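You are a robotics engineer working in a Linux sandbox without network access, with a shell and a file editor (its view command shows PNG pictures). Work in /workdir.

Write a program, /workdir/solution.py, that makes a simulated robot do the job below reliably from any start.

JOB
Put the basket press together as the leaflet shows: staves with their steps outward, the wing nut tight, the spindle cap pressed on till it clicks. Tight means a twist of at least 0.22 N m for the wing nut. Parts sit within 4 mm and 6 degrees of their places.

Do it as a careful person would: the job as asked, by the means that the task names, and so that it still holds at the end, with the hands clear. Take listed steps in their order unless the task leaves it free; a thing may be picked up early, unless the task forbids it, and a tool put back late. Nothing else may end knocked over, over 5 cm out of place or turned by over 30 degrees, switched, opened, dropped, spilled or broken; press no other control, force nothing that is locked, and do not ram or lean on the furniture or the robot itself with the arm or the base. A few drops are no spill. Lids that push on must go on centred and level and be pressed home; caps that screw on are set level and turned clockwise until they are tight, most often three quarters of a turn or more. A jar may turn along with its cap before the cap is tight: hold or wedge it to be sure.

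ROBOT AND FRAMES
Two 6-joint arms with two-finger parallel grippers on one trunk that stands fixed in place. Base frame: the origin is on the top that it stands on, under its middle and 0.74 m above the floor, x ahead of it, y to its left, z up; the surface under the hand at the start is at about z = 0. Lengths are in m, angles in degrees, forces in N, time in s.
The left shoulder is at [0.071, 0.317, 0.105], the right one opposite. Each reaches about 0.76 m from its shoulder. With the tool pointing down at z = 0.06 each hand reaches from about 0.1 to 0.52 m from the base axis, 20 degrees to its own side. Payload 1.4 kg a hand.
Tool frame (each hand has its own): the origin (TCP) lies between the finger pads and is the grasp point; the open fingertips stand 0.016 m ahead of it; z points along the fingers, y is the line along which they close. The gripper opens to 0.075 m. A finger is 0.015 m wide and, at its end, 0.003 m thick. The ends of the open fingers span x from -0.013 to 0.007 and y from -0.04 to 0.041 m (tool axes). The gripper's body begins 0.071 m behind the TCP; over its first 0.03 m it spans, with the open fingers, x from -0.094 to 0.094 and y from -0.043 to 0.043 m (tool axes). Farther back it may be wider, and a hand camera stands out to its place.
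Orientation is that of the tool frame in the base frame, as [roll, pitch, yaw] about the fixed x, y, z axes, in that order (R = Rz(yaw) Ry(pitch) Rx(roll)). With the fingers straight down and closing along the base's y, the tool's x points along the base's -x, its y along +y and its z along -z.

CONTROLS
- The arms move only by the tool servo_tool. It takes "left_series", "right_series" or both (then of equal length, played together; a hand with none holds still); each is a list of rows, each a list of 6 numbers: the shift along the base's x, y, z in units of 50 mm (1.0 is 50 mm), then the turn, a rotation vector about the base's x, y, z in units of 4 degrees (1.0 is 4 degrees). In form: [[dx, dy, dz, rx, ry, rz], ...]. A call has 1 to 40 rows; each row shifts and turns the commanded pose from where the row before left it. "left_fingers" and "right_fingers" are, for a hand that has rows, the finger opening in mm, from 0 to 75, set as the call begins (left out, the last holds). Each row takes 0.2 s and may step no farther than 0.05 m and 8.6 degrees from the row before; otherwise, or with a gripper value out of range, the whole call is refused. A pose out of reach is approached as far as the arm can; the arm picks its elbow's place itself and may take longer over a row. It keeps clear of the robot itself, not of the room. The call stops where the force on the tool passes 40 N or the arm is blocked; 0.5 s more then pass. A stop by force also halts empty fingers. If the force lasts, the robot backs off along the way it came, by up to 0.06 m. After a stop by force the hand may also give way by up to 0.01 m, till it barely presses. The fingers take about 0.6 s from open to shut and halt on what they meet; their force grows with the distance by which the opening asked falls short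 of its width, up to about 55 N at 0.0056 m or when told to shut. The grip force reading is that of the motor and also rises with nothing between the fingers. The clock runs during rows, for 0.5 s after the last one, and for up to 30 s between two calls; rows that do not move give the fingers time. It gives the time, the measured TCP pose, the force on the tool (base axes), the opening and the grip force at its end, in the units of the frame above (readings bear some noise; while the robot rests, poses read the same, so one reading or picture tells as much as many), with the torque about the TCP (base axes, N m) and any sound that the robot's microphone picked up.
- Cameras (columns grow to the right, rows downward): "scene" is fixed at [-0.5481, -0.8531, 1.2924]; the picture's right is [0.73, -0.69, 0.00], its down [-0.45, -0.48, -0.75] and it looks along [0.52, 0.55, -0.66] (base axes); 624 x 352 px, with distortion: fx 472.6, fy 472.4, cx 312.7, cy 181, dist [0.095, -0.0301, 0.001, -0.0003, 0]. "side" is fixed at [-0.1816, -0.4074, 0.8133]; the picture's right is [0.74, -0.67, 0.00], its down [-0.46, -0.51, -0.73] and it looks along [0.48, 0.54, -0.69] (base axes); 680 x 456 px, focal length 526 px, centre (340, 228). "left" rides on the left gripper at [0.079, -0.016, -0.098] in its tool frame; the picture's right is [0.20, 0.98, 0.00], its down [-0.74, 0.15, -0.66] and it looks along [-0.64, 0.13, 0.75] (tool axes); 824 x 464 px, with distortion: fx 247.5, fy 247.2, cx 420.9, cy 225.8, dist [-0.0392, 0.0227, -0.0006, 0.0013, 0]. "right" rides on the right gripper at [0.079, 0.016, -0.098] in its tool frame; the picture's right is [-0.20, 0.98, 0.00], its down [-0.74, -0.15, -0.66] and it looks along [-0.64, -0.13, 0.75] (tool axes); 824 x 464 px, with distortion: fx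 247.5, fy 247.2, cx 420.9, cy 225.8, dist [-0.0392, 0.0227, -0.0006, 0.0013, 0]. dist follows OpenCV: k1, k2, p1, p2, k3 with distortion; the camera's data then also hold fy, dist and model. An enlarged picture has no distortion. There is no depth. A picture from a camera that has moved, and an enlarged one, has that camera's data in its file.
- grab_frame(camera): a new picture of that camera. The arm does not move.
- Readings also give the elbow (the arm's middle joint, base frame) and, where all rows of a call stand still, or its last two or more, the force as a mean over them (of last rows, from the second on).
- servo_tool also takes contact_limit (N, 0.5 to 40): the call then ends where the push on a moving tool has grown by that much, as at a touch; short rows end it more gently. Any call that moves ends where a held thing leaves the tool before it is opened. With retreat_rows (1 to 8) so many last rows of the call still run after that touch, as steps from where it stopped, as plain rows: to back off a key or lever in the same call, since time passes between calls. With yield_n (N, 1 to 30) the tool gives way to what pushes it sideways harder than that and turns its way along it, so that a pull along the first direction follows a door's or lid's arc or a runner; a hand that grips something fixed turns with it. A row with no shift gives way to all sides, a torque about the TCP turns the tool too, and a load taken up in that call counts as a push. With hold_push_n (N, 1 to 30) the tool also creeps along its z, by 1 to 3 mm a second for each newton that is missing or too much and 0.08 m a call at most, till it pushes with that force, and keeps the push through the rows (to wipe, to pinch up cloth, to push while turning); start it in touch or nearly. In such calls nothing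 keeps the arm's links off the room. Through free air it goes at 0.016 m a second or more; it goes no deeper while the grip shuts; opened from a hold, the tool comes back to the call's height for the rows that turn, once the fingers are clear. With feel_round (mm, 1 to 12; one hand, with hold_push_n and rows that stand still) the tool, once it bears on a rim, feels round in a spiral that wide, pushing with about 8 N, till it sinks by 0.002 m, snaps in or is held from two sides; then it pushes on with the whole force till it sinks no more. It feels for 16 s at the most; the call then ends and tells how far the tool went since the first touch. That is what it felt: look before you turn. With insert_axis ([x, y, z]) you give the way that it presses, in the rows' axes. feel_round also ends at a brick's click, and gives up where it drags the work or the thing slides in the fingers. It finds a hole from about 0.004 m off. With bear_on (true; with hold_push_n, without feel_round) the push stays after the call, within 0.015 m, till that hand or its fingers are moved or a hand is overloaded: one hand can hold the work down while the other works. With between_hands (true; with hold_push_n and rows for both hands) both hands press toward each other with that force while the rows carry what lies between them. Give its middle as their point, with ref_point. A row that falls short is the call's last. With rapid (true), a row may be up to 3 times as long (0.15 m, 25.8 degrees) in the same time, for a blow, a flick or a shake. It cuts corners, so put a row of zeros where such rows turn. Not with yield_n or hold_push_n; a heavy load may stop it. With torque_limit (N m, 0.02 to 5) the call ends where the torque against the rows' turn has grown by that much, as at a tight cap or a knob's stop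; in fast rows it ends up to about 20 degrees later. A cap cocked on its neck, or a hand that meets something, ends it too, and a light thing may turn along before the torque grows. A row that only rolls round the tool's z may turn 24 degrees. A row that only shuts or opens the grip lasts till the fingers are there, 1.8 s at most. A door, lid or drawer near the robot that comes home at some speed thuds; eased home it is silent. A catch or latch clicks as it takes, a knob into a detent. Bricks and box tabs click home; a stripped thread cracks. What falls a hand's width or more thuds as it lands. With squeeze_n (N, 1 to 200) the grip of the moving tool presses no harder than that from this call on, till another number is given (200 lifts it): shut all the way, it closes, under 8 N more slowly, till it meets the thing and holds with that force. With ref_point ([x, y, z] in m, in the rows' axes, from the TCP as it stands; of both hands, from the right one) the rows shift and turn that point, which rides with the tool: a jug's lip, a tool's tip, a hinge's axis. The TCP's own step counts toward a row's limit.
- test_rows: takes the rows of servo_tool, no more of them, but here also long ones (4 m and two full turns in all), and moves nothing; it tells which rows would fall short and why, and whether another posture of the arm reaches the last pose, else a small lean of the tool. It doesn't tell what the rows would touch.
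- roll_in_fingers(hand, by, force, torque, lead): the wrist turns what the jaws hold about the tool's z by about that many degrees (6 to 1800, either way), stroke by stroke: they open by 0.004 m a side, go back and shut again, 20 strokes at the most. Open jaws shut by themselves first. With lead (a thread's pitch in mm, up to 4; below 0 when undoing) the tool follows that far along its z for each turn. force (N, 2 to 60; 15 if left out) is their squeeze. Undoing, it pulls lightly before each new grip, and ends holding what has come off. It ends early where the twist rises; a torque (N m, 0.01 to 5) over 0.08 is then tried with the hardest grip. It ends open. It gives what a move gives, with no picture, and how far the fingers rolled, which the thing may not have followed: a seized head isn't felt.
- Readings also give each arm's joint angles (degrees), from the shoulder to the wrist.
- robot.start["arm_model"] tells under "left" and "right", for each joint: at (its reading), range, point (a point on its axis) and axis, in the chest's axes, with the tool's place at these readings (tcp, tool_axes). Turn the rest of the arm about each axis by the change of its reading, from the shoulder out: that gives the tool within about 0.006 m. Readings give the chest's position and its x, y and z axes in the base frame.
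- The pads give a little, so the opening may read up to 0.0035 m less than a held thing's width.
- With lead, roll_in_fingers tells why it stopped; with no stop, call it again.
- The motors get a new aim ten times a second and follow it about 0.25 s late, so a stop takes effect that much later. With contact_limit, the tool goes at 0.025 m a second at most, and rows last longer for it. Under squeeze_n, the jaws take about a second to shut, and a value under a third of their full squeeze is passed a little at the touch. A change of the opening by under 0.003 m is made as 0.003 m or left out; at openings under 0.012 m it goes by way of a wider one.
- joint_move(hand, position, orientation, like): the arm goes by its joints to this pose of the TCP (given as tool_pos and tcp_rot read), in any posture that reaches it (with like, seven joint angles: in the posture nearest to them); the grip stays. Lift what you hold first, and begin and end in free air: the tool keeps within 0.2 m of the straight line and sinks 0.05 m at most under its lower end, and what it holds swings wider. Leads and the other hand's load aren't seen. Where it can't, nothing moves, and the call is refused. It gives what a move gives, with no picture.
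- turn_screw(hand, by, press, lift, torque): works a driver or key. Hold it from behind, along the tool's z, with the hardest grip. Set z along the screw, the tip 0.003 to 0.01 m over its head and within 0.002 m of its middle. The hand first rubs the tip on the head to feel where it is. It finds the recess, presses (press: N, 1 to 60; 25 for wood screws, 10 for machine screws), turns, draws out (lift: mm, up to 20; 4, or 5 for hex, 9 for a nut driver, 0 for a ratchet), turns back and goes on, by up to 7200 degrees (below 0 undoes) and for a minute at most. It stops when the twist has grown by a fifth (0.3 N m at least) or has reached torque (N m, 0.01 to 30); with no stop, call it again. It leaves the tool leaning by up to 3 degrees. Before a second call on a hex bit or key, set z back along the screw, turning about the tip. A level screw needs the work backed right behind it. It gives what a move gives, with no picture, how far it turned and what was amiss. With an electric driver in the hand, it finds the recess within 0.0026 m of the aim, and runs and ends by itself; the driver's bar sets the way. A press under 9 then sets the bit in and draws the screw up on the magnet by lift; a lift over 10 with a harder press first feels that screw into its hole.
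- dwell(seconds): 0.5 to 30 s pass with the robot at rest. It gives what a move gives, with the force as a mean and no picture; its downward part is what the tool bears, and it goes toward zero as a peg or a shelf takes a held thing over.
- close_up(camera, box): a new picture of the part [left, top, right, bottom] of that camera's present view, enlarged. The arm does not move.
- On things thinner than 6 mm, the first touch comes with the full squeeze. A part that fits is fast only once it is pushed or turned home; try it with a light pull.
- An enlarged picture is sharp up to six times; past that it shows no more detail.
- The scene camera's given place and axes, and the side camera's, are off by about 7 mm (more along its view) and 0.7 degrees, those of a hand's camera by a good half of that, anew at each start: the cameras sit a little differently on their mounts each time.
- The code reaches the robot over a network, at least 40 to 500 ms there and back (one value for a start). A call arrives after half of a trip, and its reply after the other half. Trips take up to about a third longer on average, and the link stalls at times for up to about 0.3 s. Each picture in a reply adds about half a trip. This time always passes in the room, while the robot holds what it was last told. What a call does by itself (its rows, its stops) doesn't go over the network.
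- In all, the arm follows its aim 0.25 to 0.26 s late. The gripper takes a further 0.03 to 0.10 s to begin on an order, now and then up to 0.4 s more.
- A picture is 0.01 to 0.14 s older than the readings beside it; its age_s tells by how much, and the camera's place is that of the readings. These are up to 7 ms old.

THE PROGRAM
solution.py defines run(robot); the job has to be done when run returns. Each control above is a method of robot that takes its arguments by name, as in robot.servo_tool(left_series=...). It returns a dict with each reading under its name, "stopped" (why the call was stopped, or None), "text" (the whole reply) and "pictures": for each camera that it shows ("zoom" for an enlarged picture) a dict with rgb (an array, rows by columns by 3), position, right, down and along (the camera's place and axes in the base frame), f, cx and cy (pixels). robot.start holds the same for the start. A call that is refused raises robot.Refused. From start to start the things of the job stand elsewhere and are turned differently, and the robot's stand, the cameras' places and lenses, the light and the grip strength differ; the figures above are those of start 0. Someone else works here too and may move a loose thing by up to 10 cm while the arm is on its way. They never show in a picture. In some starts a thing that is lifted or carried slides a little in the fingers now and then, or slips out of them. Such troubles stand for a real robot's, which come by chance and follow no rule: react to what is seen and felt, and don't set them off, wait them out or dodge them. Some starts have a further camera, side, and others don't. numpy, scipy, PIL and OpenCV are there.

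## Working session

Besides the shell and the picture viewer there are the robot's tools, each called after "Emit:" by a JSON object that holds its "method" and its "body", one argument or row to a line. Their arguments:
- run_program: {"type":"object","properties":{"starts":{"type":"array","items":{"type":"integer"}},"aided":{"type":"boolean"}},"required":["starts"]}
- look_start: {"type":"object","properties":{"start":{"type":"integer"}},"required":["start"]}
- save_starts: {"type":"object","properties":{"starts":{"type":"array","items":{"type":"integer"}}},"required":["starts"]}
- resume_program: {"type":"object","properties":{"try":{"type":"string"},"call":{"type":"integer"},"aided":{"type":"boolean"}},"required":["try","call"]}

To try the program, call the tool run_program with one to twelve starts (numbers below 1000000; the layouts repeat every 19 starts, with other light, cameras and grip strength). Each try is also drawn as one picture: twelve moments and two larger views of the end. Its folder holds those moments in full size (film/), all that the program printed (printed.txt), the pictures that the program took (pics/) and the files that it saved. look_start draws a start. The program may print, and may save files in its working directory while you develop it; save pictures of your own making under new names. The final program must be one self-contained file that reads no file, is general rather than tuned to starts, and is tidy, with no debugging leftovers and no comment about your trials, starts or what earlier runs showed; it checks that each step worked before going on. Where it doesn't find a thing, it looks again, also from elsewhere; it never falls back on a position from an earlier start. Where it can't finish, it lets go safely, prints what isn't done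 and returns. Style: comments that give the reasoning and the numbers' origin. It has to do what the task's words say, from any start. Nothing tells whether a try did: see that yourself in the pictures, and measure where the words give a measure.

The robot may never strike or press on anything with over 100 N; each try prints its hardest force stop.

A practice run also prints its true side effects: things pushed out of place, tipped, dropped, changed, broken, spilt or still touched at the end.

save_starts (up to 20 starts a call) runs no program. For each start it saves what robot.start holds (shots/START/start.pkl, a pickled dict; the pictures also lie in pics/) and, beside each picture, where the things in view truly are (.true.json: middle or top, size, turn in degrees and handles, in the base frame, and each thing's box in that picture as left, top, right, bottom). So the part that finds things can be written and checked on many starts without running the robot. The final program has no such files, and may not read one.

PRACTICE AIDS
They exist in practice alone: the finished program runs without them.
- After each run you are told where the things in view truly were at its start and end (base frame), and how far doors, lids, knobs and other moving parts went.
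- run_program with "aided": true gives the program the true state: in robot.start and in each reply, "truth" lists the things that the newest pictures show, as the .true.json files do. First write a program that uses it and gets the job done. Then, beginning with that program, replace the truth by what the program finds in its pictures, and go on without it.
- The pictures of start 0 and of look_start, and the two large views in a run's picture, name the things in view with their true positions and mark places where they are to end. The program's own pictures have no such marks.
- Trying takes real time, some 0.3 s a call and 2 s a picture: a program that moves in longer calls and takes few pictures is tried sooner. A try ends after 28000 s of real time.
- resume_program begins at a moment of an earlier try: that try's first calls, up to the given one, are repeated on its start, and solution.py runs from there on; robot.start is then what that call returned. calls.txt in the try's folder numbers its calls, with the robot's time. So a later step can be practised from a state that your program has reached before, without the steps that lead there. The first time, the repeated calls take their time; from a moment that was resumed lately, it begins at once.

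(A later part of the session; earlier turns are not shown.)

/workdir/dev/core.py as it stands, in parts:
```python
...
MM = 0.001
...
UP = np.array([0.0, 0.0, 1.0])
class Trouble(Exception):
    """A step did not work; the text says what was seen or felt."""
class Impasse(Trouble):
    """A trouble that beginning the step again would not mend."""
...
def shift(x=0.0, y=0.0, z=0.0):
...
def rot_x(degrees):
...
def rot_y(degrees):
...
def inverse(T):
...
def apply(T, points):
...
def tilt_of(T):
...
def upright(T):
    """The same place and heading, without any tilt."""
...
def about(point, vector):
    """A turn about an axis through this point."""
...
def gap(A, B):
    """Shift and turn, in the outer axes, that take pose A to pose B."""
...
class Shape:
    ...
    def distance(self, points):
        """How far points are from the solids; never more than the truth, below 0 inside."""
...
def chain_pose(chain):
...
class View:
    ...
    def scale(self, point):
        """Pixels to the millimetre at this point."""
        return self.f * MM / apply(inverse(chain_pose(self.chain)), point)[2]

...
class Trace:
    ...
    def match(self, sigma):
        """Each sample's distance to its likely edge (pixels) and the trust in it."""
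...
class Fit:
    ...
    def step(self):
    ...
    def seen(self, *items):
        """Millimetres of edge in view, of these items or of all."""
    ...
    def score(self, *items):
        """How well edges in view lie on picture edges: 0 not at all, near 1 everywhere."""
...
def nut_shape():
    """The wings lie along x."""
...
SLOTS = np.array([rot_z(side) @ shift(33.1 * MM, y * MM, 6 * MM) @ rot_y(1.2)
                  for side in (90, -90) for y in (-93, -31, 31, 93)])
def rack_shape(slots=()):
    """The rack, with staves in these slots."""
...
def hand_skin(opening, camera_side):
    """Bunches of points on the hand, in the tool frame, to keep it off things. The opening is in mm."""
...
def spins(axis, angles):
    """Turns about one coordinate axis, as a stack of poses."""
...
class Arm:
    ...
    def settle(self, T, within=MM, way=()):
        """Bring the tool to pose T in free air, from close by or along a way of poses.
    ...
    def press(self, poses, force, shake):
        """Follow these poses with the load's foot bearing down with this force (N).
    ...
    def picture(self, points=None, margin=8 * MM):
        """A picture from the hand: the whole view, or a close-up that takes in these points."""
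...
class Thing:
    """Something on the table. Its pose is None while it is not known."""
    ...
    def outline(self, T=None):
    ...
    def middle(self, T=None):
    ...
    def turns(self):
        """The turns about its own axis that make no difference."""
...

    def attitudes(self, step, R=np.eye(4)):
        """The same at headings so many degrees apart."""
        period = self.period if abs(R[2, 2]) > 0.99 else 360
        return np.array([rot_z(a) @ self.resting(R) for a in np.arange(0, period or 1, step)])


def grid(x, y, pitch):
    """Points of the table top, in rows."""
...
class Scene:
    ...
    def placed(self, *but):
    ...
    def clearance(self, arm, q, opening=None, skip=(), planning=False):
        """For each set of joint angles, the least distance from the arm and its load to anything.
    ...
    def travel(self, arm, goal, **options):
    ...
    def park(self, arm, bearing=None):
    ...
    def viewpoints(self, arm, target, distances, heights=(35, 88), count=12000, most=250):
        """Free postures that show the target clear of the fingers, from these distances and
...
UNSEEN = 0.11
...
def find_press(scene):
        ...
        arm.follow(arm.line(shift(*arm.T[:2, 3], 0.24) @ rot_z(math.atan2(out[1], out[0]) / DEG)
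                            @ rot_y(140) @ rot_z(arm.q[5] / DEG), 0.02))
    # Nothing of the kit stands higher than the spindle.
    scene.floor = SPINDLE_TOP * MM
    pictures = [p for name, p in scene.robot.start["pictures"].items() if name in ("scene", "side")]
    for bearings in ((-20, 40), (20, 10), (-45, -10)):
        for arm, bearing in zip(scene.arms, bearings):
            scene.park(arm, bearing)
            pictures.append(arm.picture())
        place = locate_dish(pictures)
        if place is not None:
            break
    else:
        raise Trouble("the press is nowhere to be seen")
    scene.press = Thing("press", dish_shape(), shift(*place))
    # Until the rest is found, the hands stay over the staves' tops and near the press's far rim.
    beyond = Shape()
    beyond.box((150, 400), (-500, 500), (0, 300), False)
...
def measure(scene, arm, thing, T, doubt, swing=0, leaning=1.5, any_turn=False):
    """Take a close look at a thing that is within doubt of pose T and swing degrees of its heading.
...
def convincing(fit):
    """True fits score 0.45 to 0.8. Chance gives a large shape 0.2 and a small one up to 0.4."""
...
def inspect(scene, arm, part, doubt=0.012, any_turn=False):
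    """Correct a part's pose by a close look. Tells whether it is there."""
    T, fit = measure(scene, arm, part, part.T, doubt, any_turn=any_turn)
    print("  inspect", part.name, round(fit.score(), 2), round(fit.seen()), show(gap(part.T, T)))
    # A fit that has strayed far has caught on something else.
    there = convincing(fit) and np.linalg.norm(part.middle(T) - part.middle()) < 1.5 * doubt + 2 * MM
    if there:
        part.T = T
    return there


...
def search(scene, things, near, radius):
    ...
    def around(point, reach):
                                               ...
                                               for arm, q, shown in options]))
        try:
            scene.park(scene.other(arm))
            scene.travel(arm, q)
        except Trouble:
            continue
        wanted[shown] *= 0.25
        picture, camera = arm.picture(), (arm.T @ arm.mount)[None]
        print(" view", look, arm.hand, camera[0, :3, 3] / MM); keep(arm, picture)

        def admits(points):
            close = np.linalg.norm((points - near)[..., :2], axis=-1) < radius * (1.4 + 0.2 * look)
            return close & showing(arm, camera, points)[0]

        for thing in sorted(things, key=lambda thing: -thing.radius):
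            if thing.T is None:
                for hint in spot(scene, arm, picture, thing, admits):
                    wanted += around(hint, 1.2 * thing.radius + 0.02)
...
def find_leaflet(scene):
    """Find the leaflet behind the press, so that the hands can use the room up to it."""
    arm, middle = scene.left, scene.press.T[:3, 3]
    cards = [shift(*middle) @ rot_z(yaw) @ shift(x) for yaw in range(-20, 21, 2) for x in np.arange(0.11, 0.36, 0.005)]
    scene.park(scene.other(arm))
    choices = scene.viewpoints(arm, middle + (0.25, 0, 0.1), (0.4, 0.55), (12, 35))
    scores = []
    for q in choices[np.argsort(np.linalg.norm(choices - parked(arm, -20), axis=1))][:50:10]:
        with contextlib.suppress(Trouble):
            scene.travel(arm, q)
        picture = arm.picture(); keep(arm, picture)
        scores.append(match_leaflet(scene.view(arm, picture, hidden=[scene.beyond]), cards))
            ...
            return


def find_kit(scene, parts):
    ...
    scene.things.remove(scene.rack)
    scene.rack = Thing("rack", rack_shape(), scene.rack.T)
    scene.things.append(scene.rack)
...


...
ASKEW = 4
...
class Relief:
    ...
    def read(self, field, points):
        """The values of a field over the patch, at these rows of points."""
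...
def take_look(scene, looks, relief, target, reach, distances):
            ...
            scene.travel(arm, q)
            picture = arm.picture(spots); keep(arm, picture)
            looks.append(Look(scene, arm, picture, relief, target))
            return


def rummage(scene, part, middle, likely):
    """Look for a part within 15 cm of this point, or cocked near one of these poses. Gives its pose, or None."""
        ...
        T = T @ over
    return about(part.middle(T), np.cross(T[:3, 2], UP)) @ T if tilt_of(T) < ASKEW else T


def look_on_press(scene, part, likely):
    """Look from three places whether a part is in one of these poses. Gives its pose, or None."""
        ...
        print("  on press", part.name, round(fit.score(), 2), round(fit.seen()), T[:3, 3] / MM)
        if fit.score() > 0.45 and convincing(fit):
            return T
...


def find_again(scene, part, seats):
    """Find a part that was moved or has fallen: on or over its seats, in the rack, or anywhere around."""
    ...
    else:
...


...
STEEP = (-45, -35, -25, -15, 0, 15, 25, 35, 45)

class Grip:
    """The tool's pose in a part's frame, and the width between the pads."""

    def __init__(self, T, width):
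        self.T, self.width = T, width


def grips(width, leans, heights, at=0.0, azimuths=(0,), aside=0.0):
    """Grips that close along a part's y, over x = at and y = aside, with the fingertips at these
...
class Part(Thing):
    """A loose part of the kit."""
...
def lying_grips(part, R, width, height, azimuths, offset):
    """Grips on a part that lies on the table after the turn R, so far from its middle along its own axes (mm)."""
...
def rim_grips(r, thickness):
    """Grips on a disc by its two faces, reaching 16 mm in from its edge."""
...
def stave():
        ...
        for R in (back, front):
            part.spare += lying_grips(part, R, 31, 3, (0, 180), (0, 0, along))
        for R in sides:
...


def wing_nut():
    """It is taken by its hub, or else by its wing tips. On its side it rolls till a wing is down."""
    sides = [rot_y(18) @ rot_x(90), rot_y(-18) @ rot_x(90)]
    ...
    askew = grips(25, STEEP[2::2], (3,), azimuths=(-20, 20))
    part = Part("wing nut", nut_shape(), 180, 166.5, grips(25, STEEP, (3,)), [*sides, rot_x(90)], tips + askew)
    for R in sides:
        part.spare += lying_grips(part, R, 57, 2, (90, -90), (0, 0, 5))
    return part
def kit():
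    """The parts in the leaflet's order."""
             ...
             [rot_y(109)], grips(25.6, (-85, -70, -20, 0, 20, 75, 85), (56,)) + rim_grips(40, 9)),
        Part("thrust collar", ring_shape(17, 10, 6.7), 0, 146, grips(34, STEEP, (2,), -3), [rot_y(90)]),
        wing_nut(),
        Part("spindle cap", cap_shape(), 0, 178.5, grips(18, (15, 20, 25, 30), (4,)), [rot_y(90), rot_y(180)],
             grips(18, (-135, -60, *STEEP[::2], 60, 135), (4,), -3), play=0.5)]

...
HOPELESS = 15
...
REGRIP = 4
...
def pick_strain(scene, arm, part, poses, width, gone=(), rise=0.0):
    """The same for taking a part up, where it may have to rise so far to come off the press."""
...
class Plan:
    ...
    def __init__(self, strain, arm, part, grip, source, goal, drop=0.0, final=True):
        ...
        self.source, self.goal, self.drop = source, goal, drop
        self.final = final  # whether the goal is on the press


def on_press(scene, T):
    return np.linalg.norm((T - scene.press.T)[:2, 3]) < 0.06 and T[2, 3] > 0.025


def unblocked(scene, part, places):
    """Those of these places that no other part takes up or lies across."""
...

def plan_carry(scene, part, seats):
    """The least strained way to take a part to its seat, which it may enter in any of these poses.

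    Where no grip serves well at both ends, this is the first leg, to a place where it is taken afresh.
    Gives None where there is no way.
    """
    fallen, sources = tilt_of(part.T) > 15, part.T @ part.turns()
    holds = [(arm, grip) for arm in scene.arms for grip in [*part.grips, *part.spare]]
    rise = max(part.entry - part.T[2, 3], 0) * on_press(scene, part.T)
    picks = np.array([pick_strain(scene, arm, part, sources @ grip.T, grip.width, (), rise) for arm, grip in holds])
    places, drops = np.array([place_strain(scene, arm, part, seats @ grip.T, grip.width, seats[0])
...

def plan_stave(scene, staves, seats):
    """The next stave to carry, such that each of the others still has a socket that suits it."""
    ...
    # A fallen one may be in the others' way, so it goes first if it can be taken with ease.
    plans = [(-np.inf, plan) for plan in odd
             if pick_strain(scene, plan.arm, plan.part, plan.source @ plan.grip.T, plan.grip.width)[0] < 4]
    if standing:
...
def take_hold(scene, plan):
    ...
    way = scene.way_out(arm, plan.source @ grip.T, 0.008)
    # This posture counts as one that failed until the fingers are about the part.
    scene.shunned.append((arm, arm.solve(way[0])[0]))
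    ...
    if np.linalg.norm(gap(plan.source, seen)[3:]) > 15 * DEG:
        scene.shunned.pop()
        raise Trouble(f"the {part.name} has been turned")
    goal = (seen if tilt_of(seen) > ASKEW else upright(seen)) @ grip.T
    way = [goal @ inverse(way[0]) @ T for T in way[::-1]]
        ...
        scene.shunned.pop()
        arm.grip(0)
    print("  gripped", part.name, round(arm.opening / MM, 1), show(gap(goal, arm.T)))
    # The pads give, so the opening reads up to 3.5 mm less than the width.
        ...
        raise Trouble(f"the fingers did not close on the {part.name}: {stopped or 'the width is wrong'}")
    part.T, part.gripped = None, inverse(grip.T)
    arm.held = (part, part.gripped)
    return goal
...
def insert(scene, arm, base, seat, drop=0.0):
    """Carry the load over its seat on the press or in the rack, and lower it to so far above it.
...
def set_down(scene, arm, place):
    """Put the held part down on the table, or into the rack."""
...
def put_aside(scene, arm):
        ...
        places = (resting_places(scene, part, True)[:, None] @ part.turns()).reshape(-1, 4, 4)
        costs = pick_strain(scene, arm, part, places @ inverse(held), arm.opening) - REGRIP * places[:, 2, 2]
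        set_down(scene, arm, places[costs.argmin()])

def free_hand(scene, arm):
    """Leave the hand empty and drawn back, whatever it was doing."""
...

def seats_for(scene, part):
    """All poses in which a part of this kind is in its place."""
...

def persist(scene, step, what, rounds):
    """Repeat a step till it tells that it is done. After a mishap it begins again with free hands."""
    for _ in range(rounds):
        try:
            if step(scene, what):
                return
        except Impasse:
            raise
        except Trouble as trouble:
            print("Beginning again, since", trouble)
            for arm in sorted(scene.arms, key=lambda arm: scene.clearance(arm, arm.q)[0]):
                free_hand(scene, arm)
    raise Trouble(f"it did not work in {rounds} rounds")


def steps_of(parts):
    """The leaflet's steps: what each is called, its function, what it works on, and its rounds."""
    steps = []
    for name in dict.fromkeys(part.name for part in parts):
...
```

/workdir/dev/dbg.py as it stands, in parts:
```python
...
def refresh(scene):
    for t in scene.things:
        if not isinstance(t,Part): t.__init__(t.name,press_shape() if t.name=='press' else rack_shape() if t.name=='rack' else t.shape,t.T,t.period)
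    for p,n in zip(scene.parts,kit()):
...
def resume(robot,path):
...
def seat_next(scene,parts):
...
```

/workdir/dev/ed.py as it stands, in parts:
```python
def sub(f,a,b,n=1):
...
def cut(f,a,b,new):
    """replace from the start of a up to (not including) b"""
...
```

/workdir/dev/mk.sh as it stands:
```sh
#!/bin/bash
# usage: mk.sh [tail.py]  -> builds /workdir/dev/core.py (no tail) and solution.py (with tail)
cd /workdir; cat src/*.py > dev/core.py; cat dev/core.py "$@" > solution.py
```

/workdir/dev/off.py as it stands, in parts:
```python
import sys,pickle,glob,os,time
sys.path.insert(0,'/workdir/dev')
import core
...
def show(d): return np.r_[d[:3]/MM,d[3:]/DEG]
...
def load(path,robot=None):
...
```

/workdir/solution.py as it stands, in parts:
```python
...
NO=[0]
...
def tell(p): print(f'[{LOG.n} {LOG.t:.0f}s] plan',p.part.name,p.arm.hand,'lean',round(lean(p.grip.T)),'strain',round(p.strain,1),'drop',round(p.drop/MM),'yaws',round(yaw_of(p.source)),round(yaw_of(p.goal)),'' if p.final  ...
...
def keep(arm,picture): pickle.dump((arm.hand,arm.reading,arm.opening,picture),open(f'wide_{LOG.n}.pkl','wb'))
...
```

```bash
cd /workdir; cat dev/p5.py; grep -n "width" src/f_plan.py src/g_handle.py src/h_fasten.py | cut -c1-170
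```

```text
from lay import *
def setup(s,seed):
    sc,parts=layout(s);rg=np.random.default_rng(seed*100+s)
    if seed:
        for a in sc.arms: a.errors[3:6]=rg.uniform(-5,5,3)*DEG;a.errors[6:10]=rg.uniform(0,3,4)*DEG
    sc.things.append(Thing('leaflet',leaflet_shape(),shift(.55,.15)));sc.parts=parts
    return sc,parts,rg
def do(sc,group):
    seats=seats_for(sc,group[0]);out=''
    for _ in range(len(group)+3):
        loose=[p for p in group if not any(sits_at(p,S) for S in seats)]
        if not loose: break
        pl=plan_stave(sc,loose,[S for S in seats if not any(sits_at(p,S) for p in group)]) if len(group)>1 else plan_carry(sc,group[0],seats)
        if pl is None:
            out+='[NO] ';p=loose[0];p.T=[S for S in seats if not any(q.T is not None and sits_at(q,S) for q in group)][0];continue
        pl.part.T=pl.goal
        if len(group)==1 or pl.strain>4 or not pl.final: out+=f"{pl.arm.hand[0]}{lean(pl.grip.T):.0f}:{pl.strain:.1f}{'' if pl.final else '*'}{'' if pl.grip in pl.part.grips else 's'}{'' if not pl.drop else '(d%d)'%(pl.drop/MM)} "
    return out+'| '
if __name__=='__main__':
  seed=int(sys.argv[1])
  for s in map(int,sys.argv[2:]):
    sc,parts,rg=setup(s,seed);t=time.time();out=''
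    for st in steps_of(parts):
        if st[1] is seat_next: out+=do(sc,st[2])
        else: st[2].T=shift(z=-.0105)@st[2].T
    print(s,out,f'{time.time()-t:.0f}s',flush=True)
src/f_plan.py:12:    """The tool's pose in a part's frame, and the width between the pads."""
src/f_plan.py:14:    def __init__(self, T, width):
src/f_plan.py:15:        self.T, self.width = T, width
src/f_plan.py:18:def grips(width, leans, heights, at=0.0, azimuths=(0,), aside=0.0):
src/f_plan.py:29:        found += [Grip(rot_z(azimuth) @ shift(x * MM, aside * MM, (height - lowest) * MM) @ T, width * MM)
src/f_plan.py:57:def lying_grips(part, R, width, height, azimuths, offset):
src/f_plan.py:60:    return [Grip(frame @ grip.T, grip.width)
src/f_plan.py:61:            for grip in grips(width, (-35, -15, 5, 25, 40, 50), (height,), azimuths=azimuths)]
src/f_plan.py:66:    return [Grip(shift(z=thickness / 2 * MM) @ rot_x(side) @ grip.T, grip.width)
src/f_plan.py:71:    """Standing, a stave is taken by its top step. Lying, it is taken across its width, or by
src/f_plan.py:138:def pick_strain(scene, arm, part, poses, width, gone=(), rise=0.0):
src/f_plan.py:140:    return strain(scene, arm, poses, np.arange(0, rise + 0.013, 0.012), width + 0.014, [part, *gone]).max(1)
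src/f_plan.py:143:def place_strain(scene, arm, part, poses, width, seat):
src/f_plan.py:147:    steps = strain(scene, arm, poses, heights, width + 0.006, [part])
src/f_plan.py:200:    picks = np.array([pick_strain(scene, arm, part, sources @ grip.T, grip.width, (), rise) for arm, grip in holds])
src/f_plan.py:201:    places, drops = np.array([place_strain(scene, arm, part, seats @ grip.T, grip.width, seats[0])
src/f_plan.py:208:        there = np.array([pick_strain(scene, arm, part, poses @ grip.T, grip.width)
src/f_plan.py:227:    width = staves[0].grips[0].width
src/f_plan.py:237:             if pick_strain(scene, plan.arm, plan.part, plan.source @ plan.grip.T, plan.grip.width)[0] < 4]
src/f_plan.py:239:        now, later = (np.array([pick_strain(scene, arm, stave, stave.T @ holds, width, gone)
src/f_plan.py:241:        places = np.array([place_strain(scene, arm, staves[0], seat @ holds, width, seat)[0] for seat in seats])
src/g_handle.py:20:    opening, part.last = min(grip.width + 0.016, 0.075), part.middle()
src/g_handle.py:50:    # The pads give, so the opening reads up to 3.5 mm less than the width.
src/g_handle.py:51:    if stopped or not max(grip.width - 4 * MM, EMPTY) < arm.opening < grip.width + 3 * MM:
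src/g_handle.py:55:        raise Trouble(f"the fingers did not close on the {part.name}: {stopped or 'the width is wrong'}")
src/h_fasten.py:95:            for width, skew, degrees, twist, dislike in ways:
src/h_fasten.py:96:                grip = grips(width, (lean,), (3 if width < 50 else 4.5,), azimuths=(skew,))[0]
src/h_fasten.py:97:                costs = worst_ahead(circling_strain(scene, arm, nut, grip, (grip.width, grip.width + 0.016)), degrees)
```

```bash
cd /workdir; cat > /tmp/e1.py <<'E'
import sys,re,glob;sys.path.insert(0,'/workdir/dev')
from ed import *
sub('e_search.py','/ MM); keep(arm, picture)','/ MM)\n        keep(arm, picture)')
sub('e_search.py','arm.picture(); keep(arm, picture)','arm.picture()\n        keep(arm, picture)')
sub('e_tumble.py','arm.picture(spots); keep(arm, picture)','arm.picture(spots)\n            keep(arm, picture)')
for f in glob.glob('/workdir/src/*.py'):
    L=open(f).read().split('\n')
    L=[l+'  # dbg' if re.match(r'\s*(print\(" |keep\(|tell\()',l) else l for l in L]
    open(f,'w').write('\n'.join(L))

# lying parts rest on the table
sub('d_scene.py','''    def attitudes(self, step''','''    def grounded(self, T):
        """Seen within 4.5 mm of the table, it lies on it: sightings err that much in height."""
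        lowest = self.outline(T)[:, 2].min()
        return shift(z=-lowest) @ T if lowest < 4.5 * MM else T

    def attitudes(self, step''')
sub('e_search.py','''    if there:
        part.T = T
''','''    if there:
        part.T = part.grounded(T) if tilt_of(T) > 15 else T
''')
sub('e_tumble.py','''    return about(part.middle(T), np.cross(T[:3, 2], UP)) @ T if tilt_of(T) < ASKEW else T
''','''    return part.grounded(about(part.middle(T), np.cross(T[:3, 2], UP)) @ T if tilt_of(T) < ASKEW else T)
''')
sub('e_tumble.py','''        if fit.score() > 0.45 and convincing(fit):''','''        # A part that is cocked near such a pose still scores up to 0.46.
        if fit.score() > 0.48 and convincing(fit):''')
cut('e_tumble.py','def find_again(',None,'''def see_rack(scene):
    """Look whether the rack, which stands loose, has been pushed. The staves in it go along."""
    arm, rack = scene.left, scene.rack
    for q in scene.viewpoints(arm, rack.middle(), (0.24, 0.34), (50, 88))[:3]:
        with contextlib.suppress(Trouble):
            scene.travel(arm, q)
        T, fit = measure(scene, arm, rack, rack.T, 0.03, 18, 0.3)
        print("  rack", round(fit.score(), 2), round(fit.seen()), show(gap(rack.T, T)))  # dbg
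        if fit.score() > 0.45 and convincing(fit):
            change = upright(T) @ inverse(rack.T)
            change[2, 3] = 0
            if np.abs(apply(change, rack.outline()) - rack.outline()).max() > 4 * MM:
                for stave in scene.placed():
                    if stave.name == "stave" and cdist([stave.T[:3, 3]], (rack.T @ SLOTS)[:, :3, 3]).min() < 0.025:
                        slots = rack.T @ SLOTS
                        stave.T = change @ slots[cdist([stave.T[:3, 3]], slots[:, :3, 3]).argmin()]
                rack.T = change @ rack.T
            return


def likely_poses(scene, part, seats):
    """Where a part may have slid in or caught, near the place where it was last known."""
    if part.name == "stave":
        see_rack(scene)
        likely = unblocked(scene, part, [*seats, *scene.rack.T @ SLOTS])
    else:
        likely = [shift(z=h) @ seats[0] for h in np.arange(-0.01, part.entry - part.seat + 0.005, 0.005)]
    return [T for T in likely if np.linalg.norm((T[:3, 3] - part.last)[:2]) < 0.07]


def find_again(scene, part, seats):
    """Find a part that was moved or has fallen: on or over its seats, in the rack, or anywhere around."""
    # The patch where it was last known comes first, then those around it.
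    patches = np.r_[part.last[:2], 0.03] + grid((-0.48, 0.5), (-0.72, 0.75), 0.24).reshape(-1, 3)
    patches[:, :2] = np.clip(patches[:, :2], (0.1, -0.36), (0.5, 0.58))
    patches = patches[np.argsort(np.linalg.norm((patches - part.last)[:, :2], axis=1))]
    patches = [p for k, p in enumerate(patches) if cdist([p], patches[:k]).min(initial=1) > 0.1]
    for arm in scene.arms:
        scene.park(arm)
    scene.floor = UNSEEN
    try:
        likely = likely_poses(scene, part, seats)
        for patch in 2 * [*patches[:5], *patches[:1], *patches[5:]]:
            near = likely if patch is patches[0] else []
            if near:
                part.T = look_on_press(scene, part, near)
            if part.T is None:
                part.T = rummage(scene, part, patch, near)
            if part.T is not None:
                return
    finally:
        scene.floor = 0.0
    raise Impasse(f"the {part.name} is nowhere to be seen")
''')
cut('e_tumble.py','''                for stave in scene.placed():''','''                rack.T = change''','''                slots = rack.T @ SLOTS
                for thing in scene.placed():
                    apart = np.linalg.norm(slots[:, :3, 3] - thing.T[:3, 3], axis=1)
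                    if thing.name == "stave" and tilt_of(thing.T) < 15 and apart.min() < 0.025:
                        thing.T = change @ slots[apart.argmin()]
''')

# grips
cut('f_plan.py','class Grip:','def grips(','''class Grip:
    """The tool's pose in a part's frame, the width between the pads, and how far they open for it."""

    def __init__(self, T, width, slack=0.015):
        self.T, self.width, self.opening = T, width, min(width + slack, 0.075)


''')
sub('f_plan.py','lying_grips(part, R, 31, 3, (0, 180)','lying_grips(part, R, 31, 2, (0, 180)')
sub('f_plan.py','''def pick_strain(scene, arm, part, poses, width, gone=(), rise=0.0):''','''def pick_strain(scene, arm, part, poses, opening, gone=(), rise=0.0):''')
sub('f_plan.py','width + 0.014, [part, *gone])','opening, [part, *gone])')
sub('f_plan.py','''"""It is taken by its hub, or else by its wing tips. On its side it rolls till a wing is down."""''','''"""It is taken by its hub, or else by its wings. On its side it rolls till a wing is down."""''')
sub('f_plan.py','''    part = Part("wing nut", nut_shape(), 180, 166.5, grips(25, STEEP, (3,)), [*sides, rot_x(90)], tips + askew)
''','''    part = Part("wing nut", nut_shape(), 180, 166.5, grips(25, STEEP, (3,)), [*sides, rot_x(90)],
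                tips + askew + grips(7.6, (-15,), (11, 14), 23))
''')
sub('f_plan.py','''grips(34, STEEP, (2,), -3), [rot_y(90)]),''','''grips(34, STEEP, (2,), -3), [rot_y(90)],
             rim_grips(17, 10)),''')
sub('f_plan.py','''(4,), -3), play=0.5)]''','''(4,), -3) + rim_grips(12, 21), play=0.5)]''')
sub('f_plan.py','''        self.final = final  # whether the goal is on the press
''','''        self.final = final  # whether the goal is on the press

    def picking(self, scene):
        """The strain of taking the part up."""
        return pick_strain(scene, self.arm, self.part, self.source @ self.grip.T, self.grip.opening)[0]
''')
sub('f_plan.py','''def unblocked(''','''def rise_of(scene, part):
    """How far a part has to go straight up to come off the press."""
    return max(part.entry - part.T[2, 3], 0) * on_press(scene, part.T)


def unblocked(''')
cut('f_plan.py','def plan_carry(','''    places, drops = np.array''','''def improvised(scene, part, count=12000):
    """Grips for a part in a tight spot: the usual ones, slid and swung at random between the pads."""
    usual, pads = [*part.grips, *part.spare], shift(-MM, 0, 11 * MM)
    picked = scene.random.integers(len(usual), size=count)
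    changes = spins(1, scene.random.uniform(-math.pi, math.pi, count))
    changes[:, (0, 2), 3] = scene.random.normal(0, 0.3 * part.radius, (count, 2))
    tools = scene.random.choice(part.turns(), count) @ np.array([grip.T for grip in usual])[picked]
    tools, widths = tools @ pads @ changes @ inverse(pads), np.array([grip.width for grip in usual])[picked]
    found = []
    for width in np.unique(widths):
        # Both pads must still bear on the part, and no other place of the shut hand may.
        poses = tools[(widths == width) & ((part.T @ tools)[:, 2, 2] < 0.1)]
        for side in (-1, 1):
            poses = poses[part.shape.distance((poses @ pads @ (0, side * (width / 2 - 0.6 * MM), 0, 1))[:, :3]) < 0]
        hand = hand_skin(round(width / MM) + 3, 1).reshape(-1, 3)
        poses = np.array([T for T in poses[:600] if part.shape.distance(apply(T, hand)).min() > 0])
        for arm, slack in itertools.product(scene.arms, (0.008, 0.015) if len(poses) else ()):
            costs = pick_strain(scene, arm, part, part.T @ poses, width + slack, (), rise_of(scene, part))
            found += [(cost + (slack < 0.01), Grip(T, width, slack)) for cost, T in zip(costs, poses) if cost < HOPELESS]
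    # Among those with room enough, variety counts for more than the last millimetre.
    return [grip for _, grip in sorted(found, key=lambda pair: pair[0] + scene.random.uniform(0, 2))[:24]]


def best_carry(scene, part, seats, choice):
    """The least strained way, by this choice of grips, to take a part to any of these poses in its seat.

    Where no grip serves well at both ends, this is the first leg, to a place where it is taken afresh.
    Gives None where there is no way.
    """
    fallen, sources = tilt_of(part.T) > 15, part.T @ part.turns()
    holds = [(arm, grip) for arm in scene.arms for grip in choice]
    picks = np.array([pick_strain(scene, arm, part, sources @ grip.T, grip.opening, (), rise_of(scene, part))
                      for arm, grip in holds])
''')
sub('f_plan.py','poses @ grip.T, grip.width)\n','poses @ grip.T, grip.opening)\n')
sub('f_plan.py','''def plan_stave(''','''def plan_carry(scene, part, seats):
    """The same by the usual grips or, where those have too little room, by improvised ones."""
    usual = [*part.grips, *part.spare]
    plan = best_carry(scene, part, seats, usual)
    if plan is None or plan.picking(scene) > 6:
        plan = best_carry(scene, part, seats, usual + improvised(scene, part)) or plan
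    return plan


def plan_stave(''')
sub('f_plan.py','    width = staves[0].grips[0].width\n','    width, opening = staves[0].grips[0].width, staves[0].grips[0].opening\n')
sub('f_plan.py','''for plan in odd
             if pick_strain(scene, plan.arm, plan.part, plan.source @ plan.grip.T, plan.grip.width)[0] < 4]''','''for plan in odd if plan.picking(scene) < 4]''')
sub('f_plan.py','stave.T @ holds, width, gone)','stave.T @ holds, opening, gone)')

sub('g_handle.py','opening, part.last = min(grip.width + 0.016, 0.075), part.middle()','opening, part.last = grip.opening, part.middle()')
sub('g_handle.py','''        scene.shunned.pop()
        arm.grip(0)
''','''        arm.grip(0)
''')
sub('g_handle.py','''    part.T, part.gripped = None, inverse(grip.T)
''','''    scene.shunned.pop()
    part.T, part.gripped = None, inverse(grip.T)
''')
sub('g_handle.py','until the fingers are about the part.','until the fingers hold the part.')
sub('g_handle.py','''        costs = pick_strain(scene, arm, part, places @ inverse(held), arm.opening) - REGRIP * places[:, 2, 2]
        set_down(scene, arm, places[costs.argmin()])''','''        costs = pick_strain(scene, arm, part, places @ inverse(held), arm.opening + 0.014)
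        set_down(scene, arm, places[np.argmin(costs - REGRIP * places[:, 2, 2])])''')
sub('h_fasten.py','(grip.width, grip.width + 0.016)','(grip.width, grip.opening)')

cut('i_job.py','def persist(','def steps_of','''def persist(scene, step, what, rounds):
    """Repeat a step till it tells that it is done. After a mishap it begins again with free hands."""
    mishaps = 0
    for _ in range(rounds):
        try:
            if step(scene, what):
                return
        except Trouble as trouble:
            mishaps += 1
            if isinstance(trouble, Impasse) or mishaps > MISHAPS:
                raise
            print("Beginning again, since", trouble)
            for arm in sorted(scene.arms, key=lambda arm: scene.clearance(arm, arm.q)[0]):
                free_hand(scene, arm)
    raise Trouble(f"it did not work in {rounds} rounds")


''')
sub('i_job.py','''def seats_for(''','''# A step is given up after so many mishaps, rather than wear the parts with ever more tries.
MISHAPS = 9


def seats_for(''')
sub('i_job.py','''    except Trouble as trouble:
        print(f"Stopping''','''    except Exception as trouble:
        # Whatever went wrong, the hands have to let go and draw back.
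        print(f"Stopping''')
E
python /tmp/e1.py && cat > dev/fin.sh <<'E'
#!/bin/bash
# the final build: no debug lines
cd /workdir; cat src/*.py | grep -v '# dbg$' > solution.py; python -c "import ast;ast.parse(open('solution.py').read())"; grep -n "show(\|keep(\|tell(" solution.py; awk 'length>120{print FILENAME": "FNR" "length}' solution.py; wc -l solution.py
E
chmod +x dev/fin.sh; dev/fin.sh; cat src/*.py > dev/core.py
cat > dev/p8.py <<'E'
from off import *
def look(path):
    sc=load('/workdir/runs/'+path)
    for p,n in zip(sc.parts,kit()):
        T,last=p.T,p.last;p.__dict__.update(n.__dict__);p.T=T;p.last=last
    for p in sc.parts:
        if p.T is None or tilt_of(p.T)<15: continue
        p.T=p.grounded(p.T);t=time.time();seats=seats_for(sc,p);print(path[4:],p.name,np.round(p.middle()/MM),round(tilt_of(p.T)))
        T0=p.T
        for k in range(2):
            p.T=T0;out=''
            for j in range(5):
                pl=plan_carry(sc,p,np.array(unblocked(sc,p,seats)) if p.name=='stave' else seats)
                if pl is None: out+='[NO]';break
                out+=f"{pl.arm.hand[0]} w{pl.grip.width/MM:.0f}/{pl.grip.opening/MM:.0f} pick {pl.picking(sc):.1f} all {pl.strain:.1f} {'new' if pl.grip not in p.grips and pl.grip not in p.spare else ''} ->{tilt_of(pl.goal):.0f} | "
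                p.T=pl.goal
                if pl.final: break
            print('   ',out,round(time.time()-t),flush=True)
for a in sys.argv[1:]:
    s,n=a.split('/');look(f'045_start{s}/state_found_{n}.pkl')
E
(python dev/p8.py 211/635 211/1594 214/197 > /tmp/a.txt 2>&1 & python dev/p8.py 213/822 214/2902 > /tmp/b.txt 2>&1; wait); cat /tmp/a.txt /tmp/b.txt
```

```text
solution.py: 2209 121
solution.py: 2617 124
2788 solution.py
start211/state_found_635.pkl stave [487. 163.   7.] 96
    l w31/46 pick 4.3 all 19.1 new ->96 | l w31/46 pick 0.5 all 6.0  ->1 | l w9/24 pick 0.3 all 1.3  ->0 |  16
    l w31/46 pick 4.4 all 19.8 new ->96 | l w31/46 pick 0.5 all 6.0  ->1 | l w9/24 pick 0.3 all 1.3  ->0 |  34
start211/state_found_1594.pkl thrust collar [320. 172.  81.] 37
    [NO] 31
    [NO] 46
start214/state_found_197.pkl drain plate [ 237. -136.   11.] 180
    [NO] 8
    [NO] 16
start213/state_found_822.pkl stave [251. 194.   8.] 90
    l w31/39 pick 2.1 all 7.4 new ->1 | l w9/24 pick 0.3 all 1.1  ->0 |  12
    l w31/39 pick 0.9 all 6.4 new ->1 | l w9/24 pick 0.3 all 1.1  ->0 |  23
start214/state_found_2902.pkl thrust collar [322. 206.  54.] 90
    [NO] 18
    [NO] 40
```

```bash
cd /workdir; cat > dev/p9.py <<'E'
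from off import *
core.show=show
import re
run='045_start212'
for st,lo,hi in(('stave_508',1,500),('stave_508',880,1800)):
  ws=sorted(int(re.findall(r'wide_(\d+)',f)[0]) for f in glob.glob(f'/workdir/runs/{run}/wide_*.pkl'))
  for n in [w for w in ws if lo<w<hi][-9:]:
    sc=load(f'/workdir/runs/{run}/state_{st}.pkl');hand,rd,op,p=pickle.load(open(f'/workdir/runs/{run}/wide_{n}.pkl','rb'))
    arm=sc.left if hand=='left' else sc.right;arm.reading,arm.opening,arm.held=rd,op,None;arm.picture=lambda *a,**k:p
    T,fit=measure(sc,arm,sc.rack,sc.rack.T,.03,18,.3);print(n,hand,round(fit.score(),2),round(fit.seen()),show(gap(sc.rack.T,T)))
E
(cd dev; python p9.py > /tmp/c.txt 2>&1; python p5.py 0 0 1 2 3 4 5 6 7 > /tmp/a.txt 2>&1) & (cd dev; python p5.py 0 8 9 10 11 12 14 15 16 17 18 > /tmp/b.txt 2>&1); wait; cat /tmp/c.txt /tmp/a.txt /tmp/b.txt; grep -h "spot rack" runs/045_start212/printed.txt
```

```text
133 right 0.0 0 [0. 0. 0. 0. 0. 0.]
136 right 0.0 0 [0. 0. 0. 0. 0. 0.]
220 left 0.51 1078 [ 0.01 -1.09 -0.85 -0.1   0.07  0.  ]
223 left 0.21 1050 [-1.98 -0.21  0.85 -0.12  0.21  0.  ]
228 right 0.59 303 [-2.93  1.66 -0.17  0.15  0.02 -0.  ]
231 right 0.87 14 [-3.82 -0.95 -0.    0.   -0.   -0.  ]
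Traceback (most recent call last):
  File "/workdir/dev/p9.py", line 10, in <module>
    T,fit=measure(sc,arm,sc.rack,sc.rack.T,.03,18,.3);print(n,hand,round(fit.score(),2),round(fit.seen()),show(gap(sc.rack.T,T)))
          ~~~~~~~^^^^^^^^^^^^^^^^^^^^^^^^^^^^^^^^^^^^
  File "/workdir/dev/core.py", line 1528, in measure
    maps = edge_maps(view, 0.8 * pitch / MM * view.scale(middle))
  File "/workdir/dev/core.py", line 488, in edge_maps
    maps.append(cv2.GaussianBlur(cv2.dilate(over / (over + 0.03), np.ones((2, 2))), (0, 0), blur))
                ~~~~~~~~~~~~~~~~^^^^^^^^^^^^^^^^^^^^^^^^^^^^^^^^^^^^^^^^^^^^^^^^^^^^^^^^^^^^^^^^^
cv2.error: OpenCV(4.12.0) /io/opencv/modules/imgproc/src/smooth.dispatch.cpp:293: error: (-215:Assertion failed) ksize.width > 0 && ksize.width % 2 == 1 && ksize.height > 0 && ksize.height % 2 == 1 in function 'createGaussianKernels'

0 l-38:3.6(d9) | | r40:1.0 | r40:1.0 | r55:0.6 | l35:1.0 | l45:0.9 | l30:1.0 |  8s
1 l-34:3.5(d9) | | r40:1.1 | r40:0.9 | r55:0.6 | r45:0.9 | l25:1.0 | l30:1.2 |  8s
2 l50:5.0(d38) | | r40:1.0 | r45:2.0 | r55:0.6 | r45:1.0 | l25:1.0 | l30:1.0 |  11s
3 l-38:3.6(d9) | | r40:0.9 | r35:5.6*s r40:0.9 | r55:0.6 | l35:1.0 | l-25:6.4s | l30:1.3 |  14s
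4 l50:5.0(d38) | | r40:0.9 | r40:1.6 | r55:0.6 | l35:1.0 | l-35:1.3 | l30:1.0 |  10s
5 l-38:3.7(d9) | | r35:3.1 | r40:1.0 | r55:0.6 | l45:1.0 | l45:0.9 | l30:0.9 |  9s
6 l-34:3.7(d9) | | r45:1.1 | r40:1.4 | r55:0.6 | l35:1.0 | l25:1.1 | l30:1.1 |  11s
7 l-38:3.9(d9) | | r40:1.0 | r35:5.0 | r55:0.6 | r45:1.6 | l-35:5.0 | l30:1.0 |  10s
8 l50:5.0(d38) | | r40:1.0 | r40:1.0 | r55:0.6 | l35:1.0 | l-40:5.8s | l30:1.1 |  8s
9 l50:5.0(d38) | | r40:1.0 | r35:5.6*s r40:0.9 | r55:0.6 | r45:1.0 | l-35:1.6 | l30:1.0 |  11s
10 l-42:4.5(d9) | | r35:2.1 | r40:1.1 | r55:0.6 | l-35:1.4 | l25:1.3 | l30:1.1 |  11s
11 l-34:3.8(d9) | | r35:2.1 | r35:3.6 | r55:0.6 | l-35:1.3 | l-35:1.2 | l30:1.0 |  11s
12 l50:5.0(d38) | | r40:1.1 | r40:0.9 | r55:0.6 | r45:0.9 | l35:0.9 | l30:1.0 |  10s
14 l-34:3.5(d9) | | r40:1.1 | r40:1.1 | r55:0.6 | l35:1.0 | l-35:3.2 | l30:1.0 |  10s
15 l-34:3.5(d9) | | r40:1.0 | r40:1.1 | r55:0.6 | r45:0.9 | l45:0.8 | l30:1.1 |  10s
16 l-34:3.5(d9) | | r35:2.1 | r40:0.9 | r55:0.6 | l35:1.0 | l-40:6.0s | l30:1.0 |  10s
17 l50:5.0(d38) | | l10:5.7*s r40:0.9 | r40:1.0 | r55:0.6 | r45:1.0 | l35:0.9 | l30:1.0 |  8s
18 l50:5.0(d38) | | r40:1.0 | r40:0.9 | r55:0.6 | l35:1.0 | l45:0.8 | l30:1.3 |  5s
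  spot rack 0.64 2598 [447.2  359.    51.66] 104 0 True
```

```bash
cd /workdir; cat > /tmp/e2.py <<'E'
import sys;sys.path.insert(0,'/workdir/dev')
from ed import *
sub('a_geo.py','''return self.f * MM / apply(inverse(chain_pose(self.chain)), point)[2]''','''return self.f * MM / max(apply(inverse(chain_pose(self.chain)), point)[2], 0.04)''')
sub('e_tumble.py','''        if fit.score() > 0.45 and convincing(fit):
            change''','''        if fit.score() > 0.42 and fit.seen() > 500:
            change''')
E
python /tmp/e2.py; cat src/*.py > dev/core.py; sed -i "s/(('stave_508',1,500),('stave_508',880,1800))/(('stave_508',880,1420),('stave_508',1420,2300))/" dev/p9.py; cd dev; python p9.py; sed -n '2209p;2617p' ../solution.py
```

```text
910 left 0.1 908 [ 3.41 -8.48 -0.04 -0.    0.03  0.  ]
915 right 0.13 1014 [  0.19 -10.04   0.59   0.01  -0.02  -0.  ]
920 left 0.11 846 [ 1.05 -6.57  0.49  0.14  0.11 -0.  ]
923 left 0.08 634 [ 3.57 25.01  0.01 -0.15 -0.01 -0.  ]
1380 left 0.08 897 [ 4.66 -4.77 -0.16 -0.01 -0.01  0.  ]
1384 left 0.09 1052 [-13.18 -20.28   0.19   0.04   0.04  -0.  ]
1388 left 0.1 1258 [-11.28 -14.53  -0.12   0.03   0.04   0.  ]
1391 left 0.09 534 [11.96 -0.55  0.16  0.08  0.03  0.  ]
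1819 left 0.08 972 [-16.27  -6.7    0.12  -0.    -0.    -0.  ]
1822 left 0.09 1238 [ -7.86 -14.52  -0.09   0.02  -0.04   0.  ]
1825 left 0.07 940 [-1.03 -2.52 -0.69  0.05 -0.05 -0.  ]
1828 left 0.06 884 [11.36 13.54 -0.2   0.05  0.04  0.  ]
2259 left 0.09 957 [ 1.92 -6.01  0.04 -0.01 -0.   -0.  ]
2262 left 0.11 1167 [ 1.65 -7.62 -0.15  0.02  0.03 -0.  ]
2265 left 0.08 1158 [ -1.11 -16.53  -0.67  -0.08   0.05   0.  ]
2268 left 0.09 470 [-0.72 11.41 -0.08 -0.01  0.01  0.  ]
            found += [(cost + (slack < 0.01), Grip(T, width, slack)) for cost, T in zip(costs, poses) if cost < HOPELESS]
        arm.settle(hold(first), 1.5 * MM, [hold(h) for h in np.linspace(heading, first, 1 + int(abs(first - heading) / 5))])
```

```bash
cd /workdir; cat > /tmp/e2.py <<'E'
import sys;sys.path.insert(0,'/workdir/dev')
from ed import *
sub('e_search.py','''Thing("rack", rack_shape(), scene.rack.T)''','''Thing("rack", rack_shape(), scene.rack.T, 180)''')
sub('f_plan.py','''            found += [(cost + (slack < 0.01), Grip(T, width, slack)) for cost, T in zip(costs, poses) if cost < HOPELESS]
''','''            found += [(cost + (slack < 0.01), Grip(T, width, slack))
                      for cost, T in zip(costs, poses) if cost < HOPELESS]
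''')
sub('h_fasten.py','''        arm.settle(hold(first), 1.5 * MM, [hold(h) for h in np.linspace(heading, first, 1 + int(abs(first - heading) / 5))])
''','''        way = [hold(h) for h in np.linspace(heading, first, 1 + int(abs(first - heading) / 5))]
        arm.settle(hold(first), 1.5 * MM, way)
''')
E
python /tmp/e2.py; cat src/*.py > dev/core.py; sed -i "s/arm.picture=lambda \*a,\*\*k:p/arm.picture=lambda *a,**k:p;sc.rack.period=180/" dev/p9.py; sed -i 's/t.shape,t.T,t.period)/t.shape,t.T,180 if t.name=="rack" else t.period)/' dev/dbg.py; cd dev; python p9.py
```

```text
910 left 0.66 891 [-0.69 -9.41 -0.48 -0.01  0.06  9.16]
915 right 0.59 1029 [-4.52 -7.69 -0.57 -0.02  0.21  9.29]
920 left 0.7 898 [-1.02 -9.1  -1.53  0.07  0.13  8.84]
923 left 0.61 728 [-1.01 -9.36 -1.21  0.05  0.11  9.18]
1380 left 0.63 936 [ 0.99 -8.42 -0.07  0.01  0.03  9.38]
1384 left 0.56 1086 [ 1.12 -9.05 -1.5   0.26  0.14  9.18]
1388 left 0.63 1221 [ 1.52 -9.45 -0.81 -0.01 -0.01  9.34]
1391 left 0.33 438 [ 1.14 -9.91 -0.55  0.1  -0.29  9.24]
1819 left 0.6 938 [ 2.49 -8.72 -0.26 -0.06  0.04  9.46]
1822 left 0.64 1221 [ 2.21 -8.98 -2.09  0.12  0.08  9.22]
1825 left 0.63 1152 [ 1.89 -7.5  -0.97  0.03 -0.24  9.44]
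1828 left 0.62 802 [ 2.27 -8.26 -0.6  -0.   -0.32  9.62]
2259 left 0.67 980 [ 3.12 -8.33 -0.06 -0.13 -0.    9.66]
2262 left 0.74 1296 [ 3.77 -7.1   0.64 -0.09 -0.11  9.57]
2265 left 0.63 1293 [ 2.9  -9.22 -1.3  -0.1   0.46  9.19]
2268 left 0.47 542 [ 2.64 -7.09 -1.32  0.13 -0.11  9.6 ]
```

```bash
cd /workdir; cat > dev/x1.py <<'E'
@guarded
def run(robot):
    scene=resume(robot,'045_start213/state_found_372.pkl');scene.floor=0.
    staves=scene.parts[1:9];odd=[p for p in staves if tilt_of(p.T)>15][0];odd.T=odd.grounded(odd.T)
    see_rack(scene)
    def step(scene,what):
        seat_next(scene,what);return odd.T is not None and tilt_of(odd.T)<10
    persist(scene,step,staves,4)
E
dev/mk.sh dev/dbg.py dev/drop.py dev/x1.py
```

```text
(no output)
```

Emit:
{"method": "resume_program", "body": {
  "try": "045_start213",
  "call": 372,
  "aided": true
}}

```text
start 213: the program ran to its end; ended at 994 s after 31 calls; force stops 0; side effects: none; picture: runs/046_start213/film.png
truly, at the start (base frame, m): drain plate middle [0.281, -0.267, 0.011], turned -61.0 degrees; beech stave middle [0.378, 0.505, 0.053], turned 97.0 degrees; beech stave middle [0.385, 0.443, 0.053], turned 97.0 degrees; beech stave middle [0.393, 0.382, 0.053], turned 97.0 degrees; beech stave middle [0.401, 0.32, 0.053], turned 97.0 degrees; beech stave middle [0.454, 0.514, 0.053], turned -83.0 degrees; beech stave middle [0.462, 0.453, 0.053], turned -83.0 degrees; beech stave middle [0.469, 0.391, 0.054], turned -83.0 degrees; beech stave middle [0.476, 0.33, 0.054], turned -83.0 degrees; wide hoop middle [0.217, 0.047, 0.007], turned -74.0 degrees; narrow hoop middle [0.408, -0.018, 0.007], turned -57.0 degrees; press plate middle [0.454, -0.232, 0.044], turned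 -80.0 degrees; thrust collar middle [0.272, 0.365, 0.005], turned -55.0 degrees; wing nut middle [0.158, 0.354, 0.013], turned -108.0 degrees; spindle cap middle [0.303, 0.432, 0.011], turned -81.0 degrees; tea light middle [0.41, -0.59, 0.028], turned 114.0 degrees
truly, at the end (base frame, m): drain plate middle [0.35, 0.149, 0.047], turned 17.0 degrees; beech stave middle [0.378, 0.505, 0.053], turned 97.0 degrees; beech stave middle [0.385, 0.444, 0.053], turned 97.0 degrees; beech stave middle [0.387, 0.186, 0.084], turned -45.0 degrees; beech stave middle [0.297, 0.15, 0.083], turned 90.0 degrees; beech stave middle [0.454, 0.514, 0.053], turned -83.0 degrees; beech stave middle [0.462, 0.453, 0.053], turned -83.0 degrees; beech stave middle [0.469, 0.391, 0.054], turned -83.0 degrees; beech stave middle [0.476, 0.33, 0.054], turned -83.0 degrees; wide hoop middle [0.217, 0.047, 0.007], turned -74.0 degrees; narrow hoop middle [0.408, -0.018, 0.007], turned -57.0 degrees; press plate middle [0.454, -0.232, 0.044], turned -80.0 degrees; thrust collar middle [0.271, 0.365, 0.005], turned -56.0 degrees; wing nut middle [0.158, 0.354, 0.013], turned -108.0 degrees; spindle cap middle [0.303, 0.432, 0.011], turned -81.0 degrees; tea light middle [0.31, -0.59, 0.028], turned 153.0 degrees
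                                                                                                                                                                                                                                                                                                                                                                                                                                                                                                                                                                                                                                                                                                                                                                                                                                                                                                                                                                                                                                                                                                                                                                                                                                                                                                                                                                                                                                                                                                                                                                                                                                                                                                                                                                                                                                                                                                                                                                                                                                                                                                                                                                                                                                                                                                                                                                                                                                                                                                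                                                                                     994s cpu 14 []
```

```bash
cd /workdir; cut -c1-150 runs/046_start213/printed.txt | grep -v "  down" | head -30; dev/fin.sh; grep -n "print(" solution.py
```

```text
  rack 0.78 654 [ 1.88 -1.19 -1.63  0.02 -0.06 -0.34]
saved stave 375
[375 915s] plan stave left lean 80 strain 5.3 drop 0 yaws 27 -180  cpu 9
  inspect stave 0.59 462 [ 2.03 -1.42  2.28 -0.79 -1.1   0.3 ]
  gripped stave 29.8 [-0.25  0.35 -0.11  0.15  0.05  0.2 ]
  load 0.37 [ 0.47  0.23  1.36  0.43  0.24 -0.32] 0.65 [  1.82   0.08   0.85   0.51 -18.16  -0.24]
  base 0.66 75 [ 0.06  0.31 -0.03 -0.06  0.08  0.03]
  error [-34.95   7.7  -30.11  -1.95  16.05  -2.14]
  load 0.67 [ 0.16  0.02 -0.26  0.03 -0.27  0.03] 0.67 [ 0.19  0.02 -0.32  0.05 -0.33  0.04]
  base 0.58 1796 [-0.02 -0.14  0.22 -0.22  0.16  0.05]
  error [ 0.06  0.05 -0.03 -0.15  0.15 -0.04]
  dab [0. 0.] [ 0.95  0.92 -0.95 -0.02 -0.08  0.48] [ 0.7 -1.1  2.3]
  dab [1.3 0. ] [-0.09  0.06 -3.63  0.21  0.28  0.21] [ 1.8  0.6 -0.1]
  left 0.2
  inspect stave 0.68 471 [-0.77 -0.76  0.74 -0.21 -0.53 -0.08]
  released stave [-0.77 -0.76  0.74 -0.21 -0.53 -0.08]
                                                                                                                                                      
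2790 solution.py
2755:            print("Beginning again, since", trouble)
2783:        print(f"Stopping, since {trouble}. Not done:", ", ".join(step[0] for step in steps))
2788:            print(f"The {arm.hand} hand is not drawn back, since {trouble}")
2790:        print("The press is put together.")
```

```bash
cd /workdir; cat > dev/lint.py <<'E'
import ast,builtins,re,symtable,collections
src=open('/workdir/solution.py').read();tree=ast.parse(src)
words=collections.Counter(n.id for n in ast.walk(tree) if isinstance(n,ast.Name) and isinstance(n.ctx,ast.Load))
attrs=collections.Counter(n.attr for n in ast.walk(tree) if isinstance(n,ast.Attribute) and isinstance(n.ctx,ast.Load))
top=symtable.symtable(src,'s','exec');G={s.get_name() for s in top.get_symbols() if s.is_assigned() or s.is_imported() or s.is_namespace()}
print('unused globals',[g for g in G if not words[g] and g!='run'])
print('unused methods',[f.name for c in ast.walk(tree) if isinstance(c,ast.ClassDef) for f in c.body if isinstance(f,ast.FunctionDef) and not attrs[f.name] and f.name!='__init__'])
print('unused attrs',{n.attr for n in ast.walk(tree) if isinstance(n,ast.Attribute) and isinstance(n.ctx,ast.Store) and not attrs[n.attr]})
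def walk(t):
    for s in t.get_symbols():
        if s.is_global() and s.is_referenced() and s.get_name() not in G and not hasattr(builtins,s.get_name()): print('undefined',t.get_name(),s.get_name())
    for c in t.get_children(): walk(c)
walk(top)
for f in ast.walk(tree):
    if isinstance(f,ast.FunctionDef):
        st={n.id for n in ast.walk(f) if isinstance(n,ast.Name) and isinstance(n.ctx,ast.Store)}|{a.arg for a in f.args.args}
        ld={n.id for n in ast.walk(f) if isinstance(n,ast.Name) and isinstance(n.ctx,ast.Load)}
        if st-ld-{'_','self'}: print('unused local',f.name,st-ld-{'_','self'})
E
python dev/lint.py; grep -n -i "#.*\(trial\|start [0-9]\|earlier\|debug\|todo\|practice\)" solution.py; grep -n "open(\|pickle\|truth\|time\.\|os\." solution.py; head -30 solution.py | head -5
```

```text
unused globals []
unused methods []
unused attrs set()
unused local guided {'held'}
232:        """How far points are from the solids; never more than the truth, below 0 inside."""
828:    The readings differ from the truth by an offset and a sag in each joint and by how the whole
1029:            # The shake shows where the command really leads, give or take 0.6 mm each time.
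"""Puts the basket press together with two arms and their hand cameras."""

import contextlib
import copy
import functools
```

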